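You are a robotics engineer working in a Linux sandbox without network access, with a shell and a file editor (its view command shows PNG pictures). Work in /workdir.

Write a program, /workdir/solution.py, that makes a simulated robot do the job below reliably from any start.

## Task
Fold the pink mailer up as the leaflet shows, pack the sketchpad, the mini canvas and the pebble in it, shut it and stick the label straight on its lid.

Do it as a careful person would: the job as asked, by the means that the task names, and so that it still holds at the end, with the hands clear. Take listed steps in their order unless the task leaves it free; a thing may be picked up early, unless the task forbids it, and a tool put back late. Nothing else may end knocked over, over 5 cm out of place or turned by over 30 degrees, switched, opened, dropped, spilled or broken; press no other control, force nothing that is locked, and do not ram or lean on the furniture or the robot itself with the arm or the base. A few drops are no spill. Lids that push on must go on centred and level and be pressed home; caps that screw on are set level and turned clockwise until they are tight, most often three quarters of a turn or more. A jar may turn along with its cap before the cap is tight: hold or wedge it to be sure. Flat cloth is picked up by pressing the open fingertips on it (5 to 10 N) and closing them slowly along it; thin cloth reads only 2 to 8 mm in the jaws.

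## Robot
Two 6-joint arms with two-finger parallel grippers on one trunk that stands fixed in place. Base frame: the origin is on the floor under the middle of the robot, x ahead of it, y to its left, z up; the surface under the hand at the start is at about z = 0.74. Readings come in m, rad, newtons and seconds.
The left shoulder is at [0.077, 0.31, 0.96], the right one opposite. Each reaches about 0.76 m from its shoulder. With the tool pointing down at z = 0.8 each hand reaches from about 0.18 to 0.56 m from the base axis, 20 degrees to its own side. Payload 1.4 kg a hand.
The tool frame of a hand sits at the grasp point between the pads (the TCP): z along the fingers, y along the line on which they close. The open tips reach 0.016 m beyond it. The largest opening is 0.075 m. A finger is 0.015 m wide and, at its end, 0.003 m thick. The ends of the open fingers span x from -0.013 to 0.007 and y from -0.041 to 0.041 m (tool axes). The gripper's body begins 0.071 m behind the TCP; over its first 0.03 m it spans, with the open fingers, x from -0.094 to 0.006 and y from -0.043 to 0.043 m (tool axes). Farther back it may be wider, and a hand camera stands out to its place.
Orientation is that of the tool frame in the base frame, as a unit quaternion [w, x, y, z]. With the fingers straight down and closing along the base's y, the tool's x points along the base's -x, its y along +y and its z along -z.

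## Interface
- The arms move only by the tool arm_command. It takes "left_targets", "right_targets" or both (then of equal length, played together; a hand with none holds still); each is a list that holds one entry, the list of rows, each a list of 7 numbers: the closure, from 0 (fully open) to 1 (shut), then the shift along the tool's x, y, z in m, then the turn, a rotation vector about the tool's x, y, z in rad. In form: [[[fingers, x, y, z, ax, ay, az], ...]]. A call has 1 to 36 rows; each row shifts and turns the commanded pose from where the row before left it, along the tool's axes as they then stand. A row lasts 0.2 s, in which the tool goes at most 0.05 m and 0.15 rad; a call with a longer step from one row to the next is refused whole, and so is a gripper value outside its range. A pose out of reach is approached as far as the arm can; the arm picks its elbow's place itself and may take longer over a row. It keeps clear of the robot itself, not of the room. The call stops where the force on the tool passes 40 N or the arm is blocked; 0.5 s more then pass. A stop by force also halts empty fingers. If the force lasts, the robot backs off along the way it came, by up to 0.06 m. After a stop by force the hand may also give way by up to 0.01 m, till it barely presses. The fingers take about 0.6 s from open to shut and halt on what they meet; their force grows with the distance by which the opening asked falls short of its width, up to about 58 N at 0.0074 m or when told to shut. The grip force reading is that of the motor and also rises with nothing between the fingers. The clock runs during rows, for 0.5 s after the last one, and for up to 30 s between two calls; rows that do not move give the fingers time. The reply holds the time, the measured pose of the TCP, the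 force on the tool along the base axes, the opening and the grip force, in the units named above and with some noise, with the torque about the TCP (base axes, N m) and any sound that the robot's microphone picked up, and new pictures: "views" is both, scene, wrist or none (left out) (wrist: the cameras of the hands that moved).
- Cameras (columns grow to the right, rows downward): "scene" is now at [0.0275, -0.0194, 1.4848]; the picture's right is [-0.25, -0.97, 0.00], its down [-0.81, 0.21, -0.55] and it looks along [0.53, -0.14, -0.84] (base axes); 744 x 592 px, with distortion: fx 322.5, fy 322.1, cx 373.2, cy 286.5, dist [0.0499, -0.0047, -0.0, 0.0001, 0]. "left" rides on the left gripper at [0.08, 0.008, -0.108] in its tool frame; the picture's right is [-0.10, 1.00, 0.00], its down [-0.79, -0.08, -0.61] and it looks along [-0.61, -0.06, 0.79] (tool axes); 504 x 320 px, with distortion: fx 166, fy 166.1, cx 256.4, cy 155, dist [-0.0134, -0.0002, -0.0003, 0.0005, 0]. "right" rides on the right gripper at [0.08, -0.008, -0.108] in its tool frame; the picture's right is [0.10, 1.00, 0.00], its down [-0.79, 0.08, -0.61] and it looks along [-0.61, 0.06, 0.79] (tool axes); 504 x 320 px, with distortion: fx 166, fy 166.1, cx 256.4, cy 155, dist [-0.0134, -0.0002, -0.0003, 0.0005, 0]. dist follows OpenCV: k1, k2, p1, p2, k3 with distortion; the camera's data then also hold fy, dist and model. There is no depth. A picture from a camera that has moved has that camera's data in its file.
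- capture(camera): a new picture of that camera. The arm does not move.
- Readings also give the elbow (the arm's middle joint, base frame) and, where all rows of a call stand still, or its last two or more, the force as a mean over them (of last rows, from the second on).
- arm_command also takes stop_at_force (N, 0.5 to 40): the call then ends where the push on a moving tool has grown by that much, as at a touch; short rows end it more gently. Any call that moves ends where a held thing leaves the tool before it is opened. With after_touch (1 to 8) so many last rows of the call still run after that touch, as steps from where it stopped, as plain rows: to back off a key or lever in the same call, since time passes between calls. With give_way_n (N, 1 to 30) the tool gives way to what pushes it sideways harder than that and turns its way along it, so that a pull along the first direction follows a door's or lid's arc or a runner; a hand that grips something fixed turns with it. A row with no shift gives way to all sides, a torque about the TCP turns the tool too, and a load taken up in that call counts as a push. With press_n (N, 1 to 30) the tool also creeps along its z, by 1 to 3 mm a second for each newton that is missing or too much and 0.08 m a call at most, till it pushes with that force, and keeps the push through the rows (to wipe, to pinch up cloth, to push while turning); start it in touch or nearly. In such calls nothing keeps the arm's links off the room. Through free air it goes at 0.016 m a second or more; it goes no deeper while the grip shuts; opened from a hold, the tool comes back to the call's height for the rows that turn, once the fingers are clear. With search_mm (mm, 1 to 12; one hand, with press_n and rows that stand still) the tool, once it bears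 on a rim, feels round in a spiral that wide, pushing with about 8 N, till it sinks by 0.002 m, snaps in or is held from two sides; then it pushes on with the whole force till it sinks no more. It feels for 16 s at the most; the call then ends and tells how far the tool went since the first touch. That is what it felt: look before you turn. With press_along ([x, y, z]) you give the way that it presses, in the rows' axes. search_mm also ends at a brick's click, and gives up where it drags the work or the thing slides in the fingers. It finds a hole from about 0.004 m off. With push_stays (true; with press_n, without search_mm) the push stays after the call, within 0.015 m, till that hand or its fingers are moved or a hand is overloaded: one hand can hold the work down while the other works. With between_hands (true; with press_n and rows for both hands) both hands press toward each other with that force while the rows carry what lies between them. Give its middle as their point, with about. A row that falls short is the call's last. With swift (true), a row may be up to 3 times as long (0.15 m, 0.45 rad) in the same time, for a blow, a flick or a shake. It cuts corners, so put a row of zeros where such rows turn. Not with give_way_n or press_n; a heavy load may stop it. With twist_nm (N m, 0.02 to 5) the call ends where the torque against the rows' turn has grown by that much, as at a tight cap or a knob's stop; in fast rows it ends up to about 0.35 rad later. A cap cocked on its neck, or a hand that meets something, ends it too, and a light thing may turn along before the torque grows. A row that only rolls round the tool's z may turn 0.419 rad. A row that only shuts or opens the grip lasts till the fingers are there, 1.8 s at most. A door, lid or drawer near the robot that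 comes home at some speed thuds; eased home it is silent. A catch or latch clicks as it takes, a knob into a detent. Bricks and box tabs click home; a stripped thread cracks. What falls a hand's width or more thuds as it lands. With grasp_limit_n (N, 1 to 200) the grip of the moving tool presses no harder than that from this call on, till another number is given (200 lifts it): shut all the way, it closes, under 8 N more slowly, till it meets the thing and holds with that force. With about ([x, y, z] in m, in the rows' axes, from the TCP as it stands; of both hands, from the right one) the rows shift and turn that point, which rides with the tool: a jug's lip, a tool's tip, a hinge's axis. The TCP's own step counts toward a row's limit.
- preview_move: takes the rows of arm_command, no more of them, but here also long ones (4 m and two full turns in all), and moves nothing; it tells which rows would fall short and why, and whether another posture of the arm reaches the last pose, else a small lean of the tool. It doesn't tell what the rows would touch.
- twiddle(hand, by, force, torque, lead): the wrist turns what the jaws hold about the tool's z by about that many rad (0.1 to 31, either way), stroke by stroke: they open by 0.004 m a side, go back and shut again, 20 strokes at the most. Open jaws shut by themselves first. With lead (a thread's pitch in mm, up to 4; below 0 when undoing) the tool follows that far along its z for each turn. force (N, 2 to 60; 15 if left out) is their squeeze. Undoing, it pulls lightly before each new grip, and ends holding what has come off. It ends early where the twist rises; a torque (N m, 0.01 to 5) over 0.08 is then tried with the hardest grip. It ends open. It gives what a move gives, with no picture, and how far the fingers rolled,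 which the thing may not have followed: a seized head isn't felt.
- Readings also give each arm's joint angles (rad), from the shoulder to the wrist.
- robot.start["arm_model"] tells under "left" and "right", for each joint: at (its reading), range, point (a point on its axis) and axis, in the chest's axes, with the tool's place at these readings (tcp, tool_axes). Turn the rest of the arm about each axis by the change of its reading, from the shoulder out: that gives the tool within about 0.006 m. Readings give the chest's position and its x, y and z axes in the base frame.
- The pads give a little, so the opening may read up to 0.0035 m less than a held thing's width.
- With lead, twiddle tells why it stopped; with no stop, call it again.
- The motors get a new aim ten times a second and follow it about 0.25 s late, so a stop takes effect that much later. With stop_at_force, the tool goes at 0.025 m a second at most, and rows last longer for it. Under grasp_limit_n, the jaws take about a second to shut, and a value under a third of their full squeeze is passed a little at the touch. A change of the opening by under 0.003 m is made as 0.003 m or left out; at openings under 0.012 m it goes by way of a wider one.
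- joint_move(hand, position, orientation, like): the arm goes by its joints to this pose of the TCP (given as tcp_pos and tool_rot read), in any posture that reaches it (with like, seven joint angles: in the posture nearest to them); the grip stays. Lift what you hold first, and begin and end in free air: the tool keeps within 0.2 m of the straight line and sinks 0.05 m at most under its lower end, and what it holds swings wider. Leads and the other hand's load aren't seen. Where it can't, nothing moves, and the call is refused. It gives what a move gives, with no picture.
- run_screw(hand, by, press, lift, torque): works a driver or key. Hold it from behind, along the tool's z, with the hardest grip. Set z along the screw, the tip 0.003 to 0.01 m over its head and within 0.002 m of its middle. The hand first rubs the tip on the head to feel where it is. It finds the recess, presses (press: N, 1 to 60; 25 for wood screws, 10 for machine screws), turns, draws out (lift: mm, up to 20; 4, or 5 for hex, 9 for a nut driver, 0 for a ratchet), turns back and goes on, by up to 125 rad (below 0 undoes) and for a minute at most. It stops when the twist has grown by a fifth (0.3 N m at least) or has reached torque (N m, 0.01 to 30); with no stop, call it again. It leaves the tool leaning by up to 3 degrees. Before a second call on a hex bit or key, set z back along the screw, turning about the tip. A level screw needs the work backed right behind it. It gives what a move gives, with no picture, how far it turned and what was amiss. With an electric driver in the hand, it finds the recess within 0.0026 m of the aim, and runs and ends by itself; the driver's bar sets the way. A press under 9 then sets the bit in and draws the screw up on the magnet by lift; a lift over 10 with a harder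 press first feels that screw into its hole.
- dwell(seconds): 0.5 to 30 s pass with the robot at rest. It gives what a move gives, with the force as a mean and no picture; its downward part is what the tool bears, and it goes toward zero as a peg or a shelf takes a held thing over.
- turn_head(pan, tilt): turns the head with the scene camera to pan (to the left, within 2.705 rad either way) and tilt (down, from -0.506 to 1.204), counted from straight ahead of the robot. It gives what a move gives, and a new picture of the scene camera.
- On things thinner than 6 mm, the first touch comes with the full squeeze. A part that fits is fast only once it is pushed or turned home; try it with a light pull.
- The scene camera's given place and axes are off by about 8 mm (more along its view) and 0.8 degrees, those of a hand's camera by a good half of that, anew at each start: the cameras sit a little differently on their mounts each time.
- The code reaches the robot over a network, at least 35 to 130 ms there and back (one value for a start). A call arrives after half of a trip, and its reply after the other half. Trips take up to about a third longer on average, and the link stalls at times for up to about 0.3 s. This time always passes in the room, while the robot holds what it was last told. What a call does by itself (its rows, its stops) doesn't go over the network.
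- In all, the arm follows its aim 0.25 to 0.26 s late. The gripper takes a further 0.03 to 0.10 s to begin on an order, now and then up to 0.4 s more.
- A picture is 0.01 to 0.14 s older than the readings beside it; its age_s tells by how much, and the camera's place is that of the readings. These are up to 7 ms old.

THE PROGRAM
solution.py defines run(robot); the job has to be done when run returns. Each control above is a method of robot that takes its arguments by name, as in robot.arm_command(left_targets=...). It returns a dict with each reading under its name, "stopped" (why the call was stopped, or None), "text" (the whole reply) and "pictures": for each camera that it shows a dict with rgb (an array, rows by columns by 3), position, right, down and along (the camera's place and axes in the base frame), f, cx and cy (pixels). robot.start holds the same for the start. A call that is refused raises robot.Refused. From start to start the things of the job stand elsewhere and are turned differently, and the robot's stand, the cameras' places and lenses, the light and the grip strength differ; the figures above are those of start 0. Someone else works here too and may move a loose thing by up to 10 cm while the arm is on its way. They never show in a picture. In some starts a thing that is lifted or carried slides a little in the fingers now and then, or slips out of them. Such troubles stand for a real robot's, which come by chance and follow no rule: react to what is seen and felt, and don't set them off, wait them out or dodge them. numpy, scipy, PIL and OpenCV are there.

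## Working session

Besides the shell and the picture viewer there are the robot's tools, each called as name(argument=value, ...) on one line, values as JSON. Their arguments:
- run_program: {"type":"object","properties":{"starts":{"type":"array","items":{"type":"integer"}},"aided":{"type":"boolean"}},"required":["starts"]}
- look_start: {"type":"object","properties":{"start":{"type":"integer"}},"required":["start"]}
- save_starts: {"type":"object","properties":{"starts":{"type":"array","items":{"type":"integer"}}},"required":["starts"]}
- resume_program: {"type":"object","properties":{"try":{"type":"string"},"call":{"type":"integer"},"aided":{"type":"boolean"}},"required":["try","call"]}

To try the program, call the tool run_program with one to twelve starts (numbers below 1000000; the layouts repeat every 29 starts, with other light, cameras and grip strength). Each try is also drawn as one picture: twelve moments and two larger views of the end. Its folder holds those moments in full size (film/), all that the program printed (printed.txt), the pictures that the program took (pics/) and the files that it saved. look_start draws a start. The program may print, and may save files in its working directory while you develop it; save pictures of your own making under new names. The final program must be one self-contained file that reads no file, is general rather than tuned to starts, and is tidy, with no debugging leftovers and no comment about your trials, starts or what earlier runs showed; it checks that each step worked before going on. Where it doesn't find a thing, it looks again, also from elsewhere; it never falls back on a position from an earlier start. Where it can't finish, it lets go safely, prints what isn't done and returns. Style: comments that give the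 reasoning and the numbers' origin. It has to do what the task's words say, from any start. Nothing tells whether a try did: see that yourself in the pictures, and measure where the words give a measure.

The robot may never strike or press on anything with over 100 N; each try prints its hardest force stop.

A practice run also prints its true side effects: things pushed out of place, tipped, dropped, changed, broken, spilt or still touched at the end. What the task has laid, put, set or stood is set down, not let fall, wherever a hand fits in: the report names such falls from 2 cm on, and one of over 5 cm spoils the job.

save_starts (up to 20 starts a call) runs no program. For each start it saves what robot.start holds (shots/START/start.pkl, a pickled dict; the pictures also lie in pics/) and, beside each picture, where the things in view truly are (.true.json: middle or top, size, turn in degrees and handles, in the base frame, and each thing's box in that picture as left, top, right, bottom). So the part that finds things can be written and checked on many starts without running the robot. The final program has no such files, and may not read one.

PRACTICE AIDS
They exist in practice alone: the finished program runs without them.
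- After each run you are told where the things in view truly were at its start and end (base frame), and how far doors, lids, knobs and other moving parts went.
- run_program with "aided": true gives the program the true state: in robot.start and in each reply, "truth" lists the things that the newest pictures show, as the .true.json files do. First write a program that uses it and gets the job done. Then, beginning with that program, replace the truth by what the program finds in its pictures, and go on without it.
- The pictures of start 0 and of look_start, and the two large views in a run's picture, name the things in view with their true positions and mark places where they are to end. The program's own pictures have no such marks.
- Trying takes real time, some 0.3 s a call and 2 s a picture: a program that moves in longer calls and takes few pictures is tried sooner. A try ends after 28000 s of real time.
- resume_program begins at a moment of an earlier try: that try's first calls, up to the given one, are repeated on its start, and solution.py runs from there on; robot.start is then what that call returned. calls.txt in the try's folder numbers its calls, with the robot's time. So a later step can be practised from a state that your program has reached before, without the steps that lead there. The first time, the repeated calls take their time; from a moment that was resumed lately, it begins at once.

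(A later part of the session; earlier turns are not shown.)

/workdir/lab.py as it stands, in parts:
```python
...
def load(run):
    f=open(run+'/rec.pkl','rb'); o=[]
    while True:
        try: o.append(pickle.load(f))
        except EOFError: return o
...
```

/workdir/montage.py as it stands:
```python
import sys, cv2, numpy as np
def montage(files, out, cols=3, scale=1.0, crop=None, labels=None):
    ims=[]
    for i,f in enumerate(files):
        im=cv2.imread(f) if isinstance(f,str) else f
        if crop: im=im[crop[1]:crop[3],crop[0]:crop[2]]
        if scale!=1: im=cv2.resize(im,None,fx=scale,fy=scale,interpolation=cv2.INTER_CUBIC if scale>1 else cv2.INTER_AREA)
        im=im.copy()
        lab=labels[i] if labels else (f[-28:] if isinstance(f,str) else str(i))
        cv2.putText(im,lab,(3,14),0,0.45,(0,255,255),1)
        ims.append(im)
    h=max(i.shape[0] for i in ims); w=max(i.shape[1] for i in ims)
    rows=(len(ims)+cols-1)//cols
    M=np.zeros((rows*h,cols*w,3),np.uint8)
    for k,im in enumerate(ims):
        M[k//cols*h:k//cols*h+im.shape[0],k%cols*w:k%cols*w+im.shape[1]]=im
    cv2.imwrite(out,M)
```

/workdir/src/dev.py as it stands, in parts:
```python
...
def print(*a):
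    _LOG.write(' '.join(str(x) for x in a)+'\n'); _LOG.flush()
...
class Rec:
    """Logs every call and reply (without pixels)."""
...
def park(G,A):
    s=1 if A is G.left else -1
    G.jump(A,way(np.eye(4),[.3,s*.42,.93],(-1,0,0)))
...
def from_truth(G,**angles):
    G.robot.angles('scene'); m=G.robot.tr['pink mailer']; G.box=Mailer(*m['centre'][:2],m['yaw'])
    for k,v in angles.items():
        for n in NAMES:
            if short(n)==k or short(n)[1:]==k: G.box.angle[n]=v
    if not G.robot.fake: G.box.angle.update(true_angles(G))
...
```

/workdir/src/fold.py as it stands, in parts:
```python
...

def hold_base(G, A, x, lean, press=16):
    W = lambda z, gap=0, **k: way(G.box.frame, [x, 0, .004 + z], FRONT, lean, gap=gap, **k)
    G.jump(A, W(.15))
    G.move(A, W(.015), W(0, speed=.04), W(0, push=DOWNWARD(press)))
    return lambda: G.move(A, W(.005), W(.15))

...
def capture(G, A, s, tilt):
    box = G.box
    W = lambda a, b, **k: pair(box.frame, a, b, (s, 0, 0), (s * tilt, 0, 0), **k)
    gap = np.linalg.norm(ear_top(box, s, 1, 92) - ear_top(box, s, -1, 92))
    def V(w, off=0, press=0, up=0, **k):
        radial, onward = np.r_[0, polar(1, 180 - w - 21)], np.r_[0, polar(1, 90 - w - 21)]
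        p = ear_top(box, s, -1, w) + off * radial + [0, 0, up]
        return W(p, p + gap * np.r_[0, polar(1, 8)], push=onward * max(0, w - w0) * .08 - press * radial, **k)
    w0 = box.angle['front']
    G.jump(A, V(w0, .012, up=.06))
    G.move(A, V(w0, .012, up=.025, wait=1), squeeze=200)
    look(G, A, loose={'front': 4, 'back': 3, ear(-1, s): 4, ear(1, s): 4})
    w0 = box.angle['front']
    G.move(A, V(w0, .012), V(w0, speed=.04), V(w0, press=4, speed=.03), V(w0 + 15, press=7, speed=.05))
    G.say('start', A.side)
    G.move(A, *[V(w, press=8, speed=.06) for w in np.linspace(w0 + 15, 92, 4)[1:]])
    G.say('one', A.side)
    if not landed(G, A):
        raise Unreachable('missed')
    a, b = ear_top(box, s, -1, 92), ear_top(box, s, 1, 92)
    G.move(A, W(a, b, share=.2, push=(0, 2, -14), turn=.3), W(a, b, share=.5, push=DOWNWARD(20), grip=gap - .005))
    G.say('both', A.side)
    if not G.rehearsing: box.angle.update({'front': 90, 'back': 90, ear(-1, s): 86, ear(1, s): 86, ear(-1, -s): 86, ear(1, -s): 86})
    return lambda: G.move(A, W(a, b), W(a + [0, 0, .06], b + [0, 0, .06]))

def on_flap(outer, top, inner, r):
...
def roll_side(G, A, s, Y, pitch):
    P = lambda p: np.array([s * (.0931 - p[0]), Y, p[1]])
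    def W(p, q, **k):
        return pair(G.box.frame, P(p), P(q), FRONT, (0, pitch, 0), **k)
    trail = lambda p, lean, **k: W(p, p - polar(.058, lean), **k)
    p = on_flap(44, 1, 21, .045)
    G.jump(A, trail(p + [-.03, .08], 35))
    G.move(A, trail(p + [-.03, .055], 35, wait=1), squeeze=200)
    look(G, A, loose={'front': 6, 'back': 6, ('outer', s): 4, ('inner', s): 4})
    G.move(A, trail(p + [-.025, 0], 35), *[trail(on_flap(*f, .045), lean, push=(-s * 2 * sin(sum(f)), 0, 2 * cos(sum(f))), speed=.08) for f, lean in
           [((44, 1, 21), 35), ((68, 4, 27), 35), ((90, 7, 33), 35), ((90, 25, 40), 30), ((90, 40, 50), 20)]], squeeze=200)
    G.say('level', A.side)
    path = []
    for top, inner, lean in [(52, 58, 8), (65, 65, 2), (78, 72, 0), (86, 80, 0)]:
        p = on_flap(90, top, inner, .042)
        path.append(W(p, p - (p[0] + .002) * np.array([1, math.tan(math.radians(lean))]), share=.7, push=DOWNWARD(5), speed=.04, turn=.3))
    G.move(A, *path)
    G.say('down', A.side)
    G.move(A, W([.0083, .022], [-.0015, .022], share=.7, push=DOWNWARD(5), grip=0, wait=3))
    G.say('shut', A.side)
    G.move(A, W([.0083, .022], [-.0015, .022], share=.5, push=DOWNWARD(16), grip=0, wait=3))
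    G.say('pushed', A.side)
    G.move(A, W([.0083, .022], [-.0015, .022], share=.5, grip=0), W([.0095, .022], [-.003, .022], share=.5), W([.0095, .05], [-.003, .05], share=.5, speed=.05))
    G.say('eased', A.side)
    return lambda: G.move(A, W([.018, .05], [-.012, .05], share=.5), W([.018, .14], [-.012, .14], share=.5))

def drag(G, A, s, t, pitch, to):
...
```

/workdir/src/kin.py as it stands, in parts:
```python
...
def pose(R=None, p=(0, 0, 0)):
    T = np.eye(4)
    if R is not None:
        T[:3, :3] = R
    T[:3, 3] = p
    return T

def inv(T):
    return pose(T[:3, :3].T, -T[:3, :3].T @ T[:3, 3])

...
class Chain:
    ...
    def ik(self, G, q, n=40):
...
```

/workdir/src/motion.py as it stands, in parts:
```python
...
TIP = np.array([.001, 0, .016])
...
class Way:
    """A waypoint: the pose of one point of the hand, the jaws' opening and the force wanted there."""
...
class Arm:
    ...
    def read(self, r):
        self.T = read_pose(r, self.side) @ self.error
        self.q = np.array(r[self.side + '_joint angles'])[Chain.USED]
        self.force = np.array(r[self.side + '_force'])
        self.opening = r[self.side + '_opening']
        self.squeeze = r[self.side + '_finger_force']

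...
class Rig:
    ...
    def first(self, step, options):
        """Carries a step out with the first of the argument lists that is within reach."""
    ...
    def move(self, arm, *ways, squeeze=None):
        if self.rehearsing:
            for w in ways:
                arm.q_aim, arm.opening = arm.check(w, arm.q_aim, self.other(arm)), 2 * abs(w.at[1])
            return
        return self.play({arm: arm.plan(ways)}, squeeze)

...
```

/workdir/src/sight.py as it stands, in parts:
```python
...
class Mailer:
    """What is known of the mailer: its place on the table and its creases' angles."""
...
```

```bash
cd /workdir; cut -c1-130 $(ls -d runs/*|tail -1)/log.txt | tail -n +13; r=$(ls -d runs/*|tail -1); python3 -c "
from montage import montage
import glob
montage(sorted(glob.glob('$r/pics/*.png'))[-4:],'m1.png',2,1.2)"
```

```text
 .12 r [99 -22 130] e [-0 -1 2] [0 0 0] F [2 -0 0] g30.0/0  
handed BW=92 LBE=90 LFE=77 LIW=21 LOW=39 LWT=1 RFE=80 RIW=19 RLW=-1 m=[404 -124 742]/-128.0/0
capture ['right', 1, 6]
 .14 r [103 -69 131] e [2 1 -1] [0 0 -0] F [1 1 1] g30.0/0  
 .15 r [103 -103 90] e [2 -0 -2] [0 -1 0] F [0 -1 0] g66.1/0  
look16 r  235/56 dm[-2 -2 -0] E[-0 0 -0][-1 -1 -2] front=35 back=91(92) Rfe=79(80) Rbe=87
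 .17 r [98 -80 60] e [2 2 -3] [0 -1 -0] F [-0 -2 2] g66.3/1  
start LBE=90 LFE=77 LIW=21 LOW=39 LWT=1 RFE=80 RIW=19 ROW=41 RWT=1 m=[404 -124 741]/-127.0/0
 .19 r [97 -41 61] e [3 -5 -0] [-2 -1 0] F [-0 -2 8] g66.1/0  
one LBE=90 LFE=81 LIW=21 LOW=39 LWT=1 RBE=88 RFE=85 RIW=19 ROW=41 RWT=1 m=[404 -124 741]/-127.0/0
 .21 r [96 -6 58] e [2 -4 -4] [-1 -1 0] F [1 0 18] g61.0/0  
both LBE=90 LFE=88 LIW=21 LOW=39 LWT=1 RBE=88 RFE=88 RIW=19 ROW=41 RWT=1 m=[404 -124 741]/-127.0/0
 .23 l [-92 -30 111] e [-1 0 -0] [0 -0 0] F [-0 2 -1] g30.0/0  
alone LFE=88 LIW=21 LLW=-1 LWT=1 RBE=88 RFE=88 RIW=19 RLW=-1 ROW=41 RWT=1 m=[406 -124 741]/-128.0/0
real 51
```

View /workdir/m1.png

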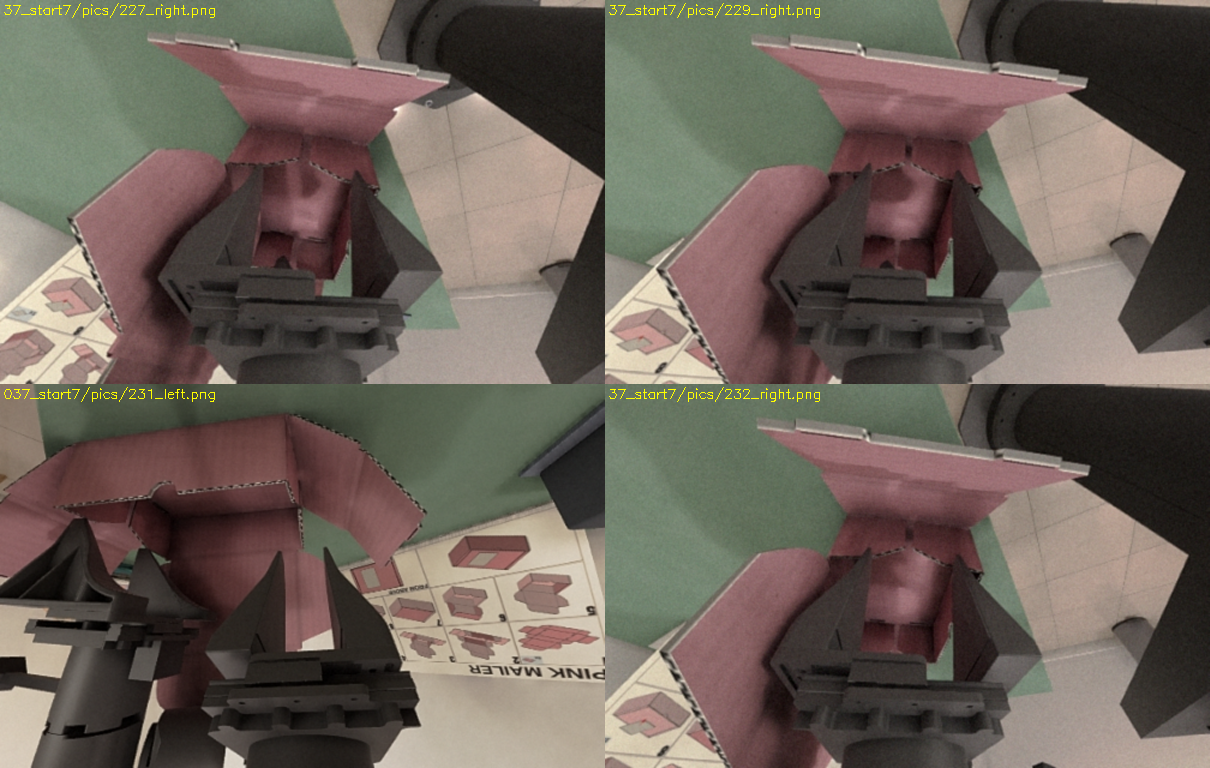

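```bash
cd /workdir
cat >> src/dev.py <<'E'
STATE=None
_MK=open('marks.pkl','wb')
def _mark(G,name):
    if G.rehearsing: return
    n=G.robot.n+G.robot.base
    arms=[{k:(vars(v) if k=='aim' else v) for k,v in vars(a).items() if k!='chain'} for a in G.arms]
    extra={k:v for k,v in vars(G).items() if k not in('robot','reply','left','right','arms','box','rehearsing')}
    pickle.dump(dict(name=name,n=n,arms=arms,box=vars(G.box),extra=extra,tr=G.robot.tr),_MK); _MK.flush(); print('MARK',name,n)
Rig.mark=_mark
def begin(robot,base=0):
    robot=Rec(robot); robot.base=STATE['n'] if STATE else base
    if STATE and robot.fake:
        for d in STATE['arms']:
            f=robot._r; f.T[d['side']]=d['cmd']@inv(d['error']); f.q[d['side']]=f.ch[d['side']].ik(f.T[d['side']],d['q'])[0]
    G=Rig(robot)
    if STATE:
        for a,d in zip(G.arms,STATE['arms']):
            vars(a).update(d); a.aim=Way(None,TIP,0); vars(a.aim).update(d['aim']); a.chain.T0=a.chain.T0@a.error
        G.box=Mailer(0,0,0); vars(G.box).update(STATE['box']); vars(G).update(STATE['extra']); robot.tr=dict(STATE['tr'],**({} if robot.fake else robot.tr))
    return G
E
cat > mk.sh <<'E'
#!/bin/bash
# development build; optional argument RUN:mark embeds that checkpoint
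cd /workdir
cat src/kin.py src/motion.py src/model.py src/sight.py src/dev.py src/fold.py exp.py > solution.py
[ $# = 1 ] && python3 - "$1" <<'P'
import sys,glob,pickle,base64
r,name=sys.argv[1].split(':'); run=glob.glob('runs/%s_*'%r)[0]; f=open(run+'/marks.pkl','rb'); got=None
while True:
    try: m=pickle.load(f)
    except EOFError: break
    if m['name']==name: got=m
open('solution.py','a').write('\nimport base64\nSTATE=pickle.loads(base64.b64decode(%r))\n'%base64.b64encode(pickle.dumps(got)).decode())
print('resume',run[5:],'call',got['n'])
P
python3 -m py_compile solution.py && echo built
E
cat > lg.sh <<'E'
#!/bin/bash
cd /workdir; r=${R:-$(ls -d runs/*|tail -1)}; cut -c1-${W:-130} $r/log.txt | tail -n ${1:-200}
E
cat > last.py <<'E'
"""last.py N [cols] [scale] [filter]: montage of the newest run's last N pictures"""
import sys,glob,os
from montage import montage
a=sys.argv[1:]+[None]*4; r=os.environ.get('R') or sorted(glob.glob('runs/*'))[-1]
f=[x for x in sorted(glob.glob(r+'/pics/*.png')) if (a[3] or '') in x]
montage(f[-int(a[0]):],'m1.png',int(a[1] or 2),float(a[2] or 1))
E
chmod +x lg.sh
python3 - <<'E'
s=open('src/fold.py').read()
s=s.replace("""    return lambda: G.move(A, W(a, b), W(a + [0, 0, .06], b + [0, 0, .06]))
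""","")
s=s.replace("""    return lambda: G.move(A, W([.018, .05], [-.012, .05], share=.5), W([.018, .14], [-.012, .14], share=.5))
""","")
s=s.replace("def hold_base(","""def withdraw(G, A, gap, back):
    \"\"\"Takes the push off, opens the jaws to gap and draws the hand back along its fingers.\"\"\"
    tcp = A.aim.tcp
    W = lambda d, grip: Way(tcp @ pose(p=TIP - [0, 0, d]), TIP, grip)
    G.move(A, W(0, A.aim.grip), W(0, gap), W(back, gap))

def hold_base(""",1)
s=s.replace("    G.say('level', A.side)","    G.say('level', A.side); G.mark('level')").replace("    G.say('shut', A.side)","    G.say('shut', A.side); G.mark('shut')")
open('src/fold.py','w').write(s)
E
cat > exp.py <<'E'
@guarded
def run(robot):
    G=begin(robot,163); L,R=G.arms
    if G.robot.fake: park(G,L)
    from_truth(G,fe=78,be=78,o=42,i=20,t=1,front=35,back=38)
    letR=G.first(raise_wall,[(R,1,1,p,-42,98,True) for p in (25,20,15)])
    letL=G.first(hold_ear,[(L,-1,p) for p in (-33,-38,-43)]); letR(); G.say('handed','left')
    G.first(capture,[(R,1,p) for p in (0,6,12)])
    letL(); G.say('alone','left','right'); G.mark('alone')
    G.first(roll_side,[(L,-1,-.012,p) for p in (-18,-25,-32)]); G.say('','scene')
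    withdraw(G,L,.03,.1); G.say('off','left'); 
E
./mk.sh; MAILER=.399,-.123,-126 timeout 200 ./d.sh 7; grep -v '^ \.' log.txt | cut -c1-150 | grep -v 'm=\['
```

```text
built
dry 7
raise_wall ['right', 1, 1, 25, -42, 98, True]
hold_ear ['left', -1, -33]
  no [1, 0] other arm
capture ['right', 1, 6]
MARK alone 186
  no [-1, -0.012, -18] left hand: [0.519 0.069 0.907]
roll_side ['left', -1, -0.012, -25]
MARK level 190
MARK shut 194
real 1
```

```bash
cd /workdir; ls; wc -l src/*.py exp.py
```

```text
__pycache__
an1.py
an2.py
an3.py
an4.py
coll.pkl
d.sh
dry.py
exp.py
exp_030.py
feas.py
fits.pkl
gen_prev.py
lab.py
last.py
lg.sh
log.txt
m1.png
m2.png
marks.pkl
mk.sh
montage.py
pics
prev.pkl
prev_data.py
rec.pkl
runs
shots
solution.py
src
start0
t1.py
t2.py
t3.py
trace.pkl
vis.py
  103 src/dev.py
   37 src/exp_fold.py
  204 src/fold.py
   74 src/kin.py
   66 src/model.py
  223 src/motion.py
  209 src/sight.py
   11 exp.py
  927 total
```

```bash
cd /workdir; cat src/fold.py; cat exp.py
```

```text
FRONT = (0, -1, 0)
DOWNWARD = lambda f: (0, 0, -f)

def choose_straddle(G, M, s, x, y):
    for pitch in (0, -5, 5, -10, 10, -15, -20, -25, -30):
        for A in (G.right, G.left) if s > 0 else (G.left, G.right):
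            W = straddler(M, s, x, y, pitch)
            if A.reaches([W(0, 0, OPEN, .075), W(0, -5, OPEN), W(0, 30, .06), W(0, 62, .06)]):
                print('straddle', A.side, pitch)
                return A, W
    raise Unreachable('flap')

def straddler(M, s, x, y, pitch=0):
    """Waypoints for a hand astride the crease at (s*x, y): the inner fingertip u beyond it, leaning inwards by a."""
    def W(u, a, gap, z=0, press=0, share=1, **k):
        w = way(M, [s * (x + u), y, .003 + .003 * sin(max(a, 0)) + .008 * abs(sin(pitch)) * cos(a) + z], FRONT, (-s * a, pitch), (-s, 0, 0), gap, push=DOWNWARD(press), **k)
        shift = np.array([0, (share - 1) * w.at[1], 0])
        w.tip, w.at = w.tip @ pose(p=shift), w.at + shift
        return w
    return W

def first_stroke(G, A, W, L, lean=58):
    b = -(OPEN - L) / 2 - .001
    G.move(A, W(b, -4, OPEN, .015), W(b, -4, OPEN, speed=.04), W(b, -4, OPEN, press=16, share=.01))
    G.move(A, W(-.004, -4, L + .004, grip=L - .001, press=18, share=.4, speed=.03, wait=2), squeeze=200)
    G.move(A, W(-.003, -3, L + .002, grip=0, press=20, wait=2), squeeze=10)
    o = A.opening
    G.move(A, W(-.003, 8, o, grip=0, press=20, turn=.25), W(-.003, lean, o - .004, grip=0, press=15, turn=.5))
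    return unhand(G, A, W, lean)

def unhand(G, A, W, lean):
    held = A.opening
    G.move(A, W(-.004, lean - 5, OPEN, press=10), W(-.004, 15, OPEN, press=4), W(-.009, 0, OPEN, .008))
    return held

def ratchet(G, A, W, L, robot, lean=58):
    first_stroke(G, A, W, L, lean); print('stroke', robot.angles(A.side))
    for k in range(4):
        G.move(A, W(-.009, 0, OPEN, speed=.04), W(-.009, 0, OPEN, press=20),
               W(-.009, 0, .056 if k == 0 else .008, grip=0, press=20, speed=.03, wait=3), squeeze=9)
        o = A.opening
        if o < .02:
            return True
        G.move(A, W(-.008, 0, o, grip=0, press=20), W(-.006, lean, o - .006, grip=0, press=16, turn=.55))
        unhand(G, A, W, lean)
    return False

def overbend(G, A, W, a, robot):
    G.move(A, W(-.003, 0, .003, grip=0, press=12), W(-.003, a, .003, grip=0, press=16, turn=.5, wait=1), squeeze=200)
    G.move(A, W(-.003, a / 2, .012, press=8), W(-.004, -5, .014, press=3), W(-.012, -5, .05, .006), W(-.012, -5, .05, .075))

PITCHES = (0, -8, 8, -16, 16, -24, 24, -32, -40)

def withdraw(G, A, gap, back):
    """Takes the push off, opens the jaws to gap and draws the hand back along its fingers."""
    tcp = A.aim.tcp
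    W = lambda d, grip: Way(tcp @ pose(p=TIP - [0, 0, d]), TIP, grip)
    G.move(A, W(0, A.aim.grip), W(0, gap), W(back, gap))

def hold_base(G, A, x, lean, press=16):
    W = lambda z, gap=0, **k: way(G.box.frame, [x, 0, .004 + z], FRONT, lean, gap=gap, **k)
    G.jump(A, W(.15))
    G.move(A, W(.015), W(0, speed=.04), W(0, push=DOWNWARD(press)))
    return lambda: G.move(A, W(.005), W(.15))

def hook_flap(G, A, M, s, pitch, top=108):
    def W(u, z, lean, **k):
        return way(M, [s * (.0931 + u), 0, z + .008 * abs(sin(pitch))], FRONT, (s * lean, pitch), (s, 0, 0), .035, **k)
    G.jump(A, W(.15, .06, 40))
    path = [W(.15, .015, 40), W(.145, .008, 40, speed=.05), W(.11, .008, 40, speed=.06)]
    for a in np.linspace(12, top, 9):
        u, z = polar(.108, a)
        path.append(W(u, z + .0015, 40 - a / 8, push=2 * np.array([-s * sin(a), 0, cos(a)]), speed=.1))
    G.move(A, *path)
    G.say('hook', A.side)
    G.move(A, W(.02, .115, 25, speed=.1), W(.06, .13, 30))

def on_wall(t, w, y, z):
    """(Y, Z) of an ear's point, y from its wall and z up it, with that wall (t: -1 front, 1 back) raised by w."""
    return t * (.059 + z * cos(w) - y * sin(w)), .0015 + z * sin(w) + y * cos(w)

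WALL = {-1: 'front', 1: 'back'}

def ear(t, s):
    return WALL[t] + ' ear', s

def rest_after(bend):
    return max(0, .68 * (bend - 23))

def on_ear(box, s, t, w, pitch, up=0, gap=0, **k):
    """The waypoint for a grip on an ear, whose wall stands at w; open jaws come in a little farther out, where the ear rests."""
    Y, Z = on_wall(t, w, .036, .036)
    X = .0905 + (.004 if gap else 0)
    return way(box.frame, [s * X, Y + up * sin(pitch), Z + up * cos(pitch)], FRONT, (0, pitch), gap=gap, **k)

def raise_wall(G, A, s, t, first, last, top=98, keep=False):
    box = G.box
    W = lambda *a, **k: on_ear(box, s, t, *a, **k)
    w = box.angle[WALL[t]]
    G.jump(A, W(w, -5, .09, .045))
    G.move(A, W(w, -5, .06, .045, wait=1), squeeze=200)
    look(G, A, loose={WALL[t]: 4, ear(t, s): 6})
    w = box.angle[WALL[t]]
    G.move(A, W(w, first / 2, .035, .045))
    for k in range(3):
        bend = min(top, w + abs(last - first))
        V = lambda a, w=w, **k: W(a, first - t * (a - w), **k)
        w0, w = w, rest_after(bend - 4) - 7 * (t > 0)
        G.move(A, V(w0, gap=.025, speed=.08), V(w0, wait=1),
               *[V(a, push=DOWNWARD(6), turn=.5) for a in np.linspace(w0, bend, 5)[1:]])
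        G.say('stroke', A.side)
        done = bend > top - 6 or k == 2
        if done and keep:
            if not G.rehearsing: box.angle.update({WALL[t]: 91, ear(t, -1): 88, ear(t, 1): 88})
            return lambda: G.move(A, V(bend - 4), V(bend - 4, gap=.025), V(bend - 4, gap=.03, up=.05), W(90, -25, .1, .03))
        G.move(A, *[V(a, push=DOWNWARD(3)) for a in np.linspace(bend, w + 2, 3)[1:]], V(w), V(w, gap=.025))
        if done:
            break
    G.move(A, V(w, gap=.045, up=.03), W(w, -5, .06, .045, wait=1))
    if not G.rehearsing: box.angle[WALL[t]] = w
    look(G, A, loose={WALL[t]: 8, ear(t, s): 6}, guesses=[{WALL[t]: w} for w in (45, 25, 5)])

def hold_ear(G, A, s, pitch):
    W = lambda w, *a, **k: on_ear(G.box, s, 1, w, pitch + 90 - w, *a, **k)
    G.jump(A, W(90, .12, .045))
    G.move(A, W(90, .07, .045, wait=1), squeeze=200)
    look(G, A, loose={'front': 3, 'back': 3, ear(1, s): 5, ('outer', s): 4})
    G.move(A, W(90, .03, .03), W(90, 0, .025, speed=.08), W(90, wait=1), W(95, push=DOWNWARD(12)))
    return lambda: G.move(A, W(91), W(91, 0, .025), W(91, .09, .03))

def ear_top(box, s, t, w, y=.024):
    return np.r_[s * (.0905 + y * cos(box.angle[ear(t, s)]) * np.interp(w, (70, 92), (1, .4))), on_wall(t, w, y, .061)]

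def landed(G, A, slack=.006):
    """Whether the hand rests on something, rather than having sunk by the push asked of it."""
    return G.rehearsing or G.robot.fake or apply(A.T, A.aim.at)[2] > A.aim.tip[2, 3] - slack

def capture(G, A, s, tilt):
    box = G.box
    W = lambda a, b, **k: pair(box.frame, a, b, (s, 0, 0), (s * tilt, 0, 0), **k)
    gap = np.linalg.norm(ear_top(box, s, 1, 92) - ear_top(box, s, -1, 92))
    def V(w, off=0, press=0, up=0, **k):
        radial, onward = np.r_[0, polar(1, 180 - w - 21)], np.r_[0, polar(1, 90 - w - 21)]
        p = ear_top(box, s, -1, w) + off * radial + [0, 0, up]
        return W(p, p + gap * np.r_[0, polar(1, 8)], push=onward * max(0, w - w0) * .08 - press * radial, **k)
    w0 = box.angle['front']
    G.jump(A, V(w0, .012, up=.06))
    G.move(A, V(w0, .012, up=.025, wait=1), squeeze=200)
    look(G, A, loose={'front': 4, 'back': 3, ear(-1, s): 4, ear(1, s): 4})
    w0 = box.angle['front']
    G.move(A, V(w0, .012), V(w0, speed=.04), V(w0, press=4, speed=.03), V(w0 + 15, press=7, speed=.05))
    G.say('start', A.side)
    G.move(A, *[V(w, press=8, speed=.06) for w in np.linspace(w0 + 15, 92, 4)[1:]])
    G.say('one', A.side)
    if not landed(G, A):
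        raise Unreachable('missed')
    a, b = ear_top(box, s, -1, 92), ear_top(box, s, 1, 92)
    G.move(A, W(a, b, share=.2, push=(0, 2, -14), turn=.3), W(a, b, share=.5, push=DOWNWARD(20), grip=gap - .005))
    G.say('both', A.side)
    if not G.rehearsing: box.angle.update({'front': 90, 'back': 90, ear(-1, s): 86, ear(1, s): 86, ear(-1, -s): 86, ear(1, -s): 86})

def on_flap(outer, top, inner, r):
    """(distance inwards from the side crease, height) of the inner wall's outer face, r from its crease."""
    d = lambda a: np.array([-cos(a), sin(a)])
    total = outer + top + inner
    return [0, .0015] + .0632 * d(outer) + .0068 * d(outer + top) + r * d(total) + .0015 * d(total - 90)

def roll_side(G, A, s, Y, pitch):
    P = lambda p: np.array([s * (.0931 - p[0]), Y, p[1]])
    def W(p, q, **k):
        return pair(G.box.frame, P(p), P(q), FRONT, (0, pitch, 0), **k)
    trail = lambda p, lean, **k: W(p, p - polar(.058, lean), **k)
    p = on_flap(44, 1, 21, .045)
    G.jump(A, trail(p + [-.03, .08], 35))
    G.move(A, trail(p + [-.03, .055], 35, wait=1), squeeze=200)
    look(G, A, loose={'front': 6, 'back': 6, ('outer', s): 4, ('inner', s): 4})
    G.move(A, trail(p + [-.025, 0], 35), *[trail(on_flap(*f, .045), lean, push=(-s * 2 * sin(sum(f)), 0, 2 * cos(sum(f))), speed=.08) for f, lean in
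           [((44, 1, 21), 35), ((68, 4, 27), 35), ((90, 7, 33), 35), ((90, 25, 40), 30), ((90, 40, 50), 20)]], squeeze=200)
    G.say('level', A.side); G.mark('level')
    path = []
    for top, inner, lean in [(52, 58, 8), (65, 65, 2), (78, 72, 0), (86, 80, 0)]:
        p = on_flap(90, top, inner, .042)
        path.append(W(p, p - (p[0] + .002) * np.array([1, math.tan(math.radians(lean))]), share=.7, push=DOWNWARD(5), speed=.04, turn=.3))
    G.move(A, *path)
    G.say('down', A.side)
    G.move(A, W([.0083, .022], [-.0015, .022], share=.7, push=DOWNWARD(5), grip=0, wait=3))
    G.say('shut', A.side); G.mark('shut')
    G.move(A, W([.0083, .022], [-.0015, .022], share=.5, push=DOWNWARD(16), grip=0, wait=3))
    G.say('pushed', A.side)
    G.move(A, W([.0083, .022], [-.0015, .022], share=.5, grip=0), W([.0095, .022], [-.003, .022], share=.5), W([.0095, .05], [-.003, .05], share=.5, speed=.05))
    G.say('eased', A.side)

def drag(G, A, s, t, pitch, to):
    box = G.box
    Y, Z = on_wall(t, 0, .045, .025)
    W = lambda F, up=0, gap=0, **k: way(F, [s * .095, Y, Z + up], FRONT, (0, pitch), gap=gap, back=.008, **k)
    G.jump(A, W(box.frame, .08))
    G.move(A, W(box.frame, .06, .05, wait=1))
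    look(G, A, .01)
    M, goal = box.frame, on_table(*to)
    G.move(A, W(M, .03, .04), W(M, 0, .04, speed=.08), W(M, wait=1), W(goal, speed=.08, turn=.3), W(goal, 0, .04), W(goal, .06, .04, wait=1), squeeze=200)
    if not G.rehearsing: box.place[:] = to
    look(G, A, .008)
@guarded
def run(robot):
    G=begin(robot,163); L,R=G.arms
    if G.robot.fake: park(G,L)
    from_truth(G,fe=78,be=78,o=42,i=20,t=1,front=35,back=38)
    letR=G.first(raise_wall,[(R,1,1,p,-42,98,True) for p in (25,20,15)])
    letL=G.first(hold_ear,[(L,-1,p) for p in (-33,-38,-43)]); letR(); G.say('handed','left')
    G.first(capture,[(R,1,p) for p in (0,6,12)])
    letL(); G.say('alone','left','right'); G.mark('alone')
    G.first(roll_side,[(L,-1,-.012,p) for p in (-18,-25,-32)]); G.say('','scene')
    withdraw(G,L,.03,.1); G.say('off','left'); 
```

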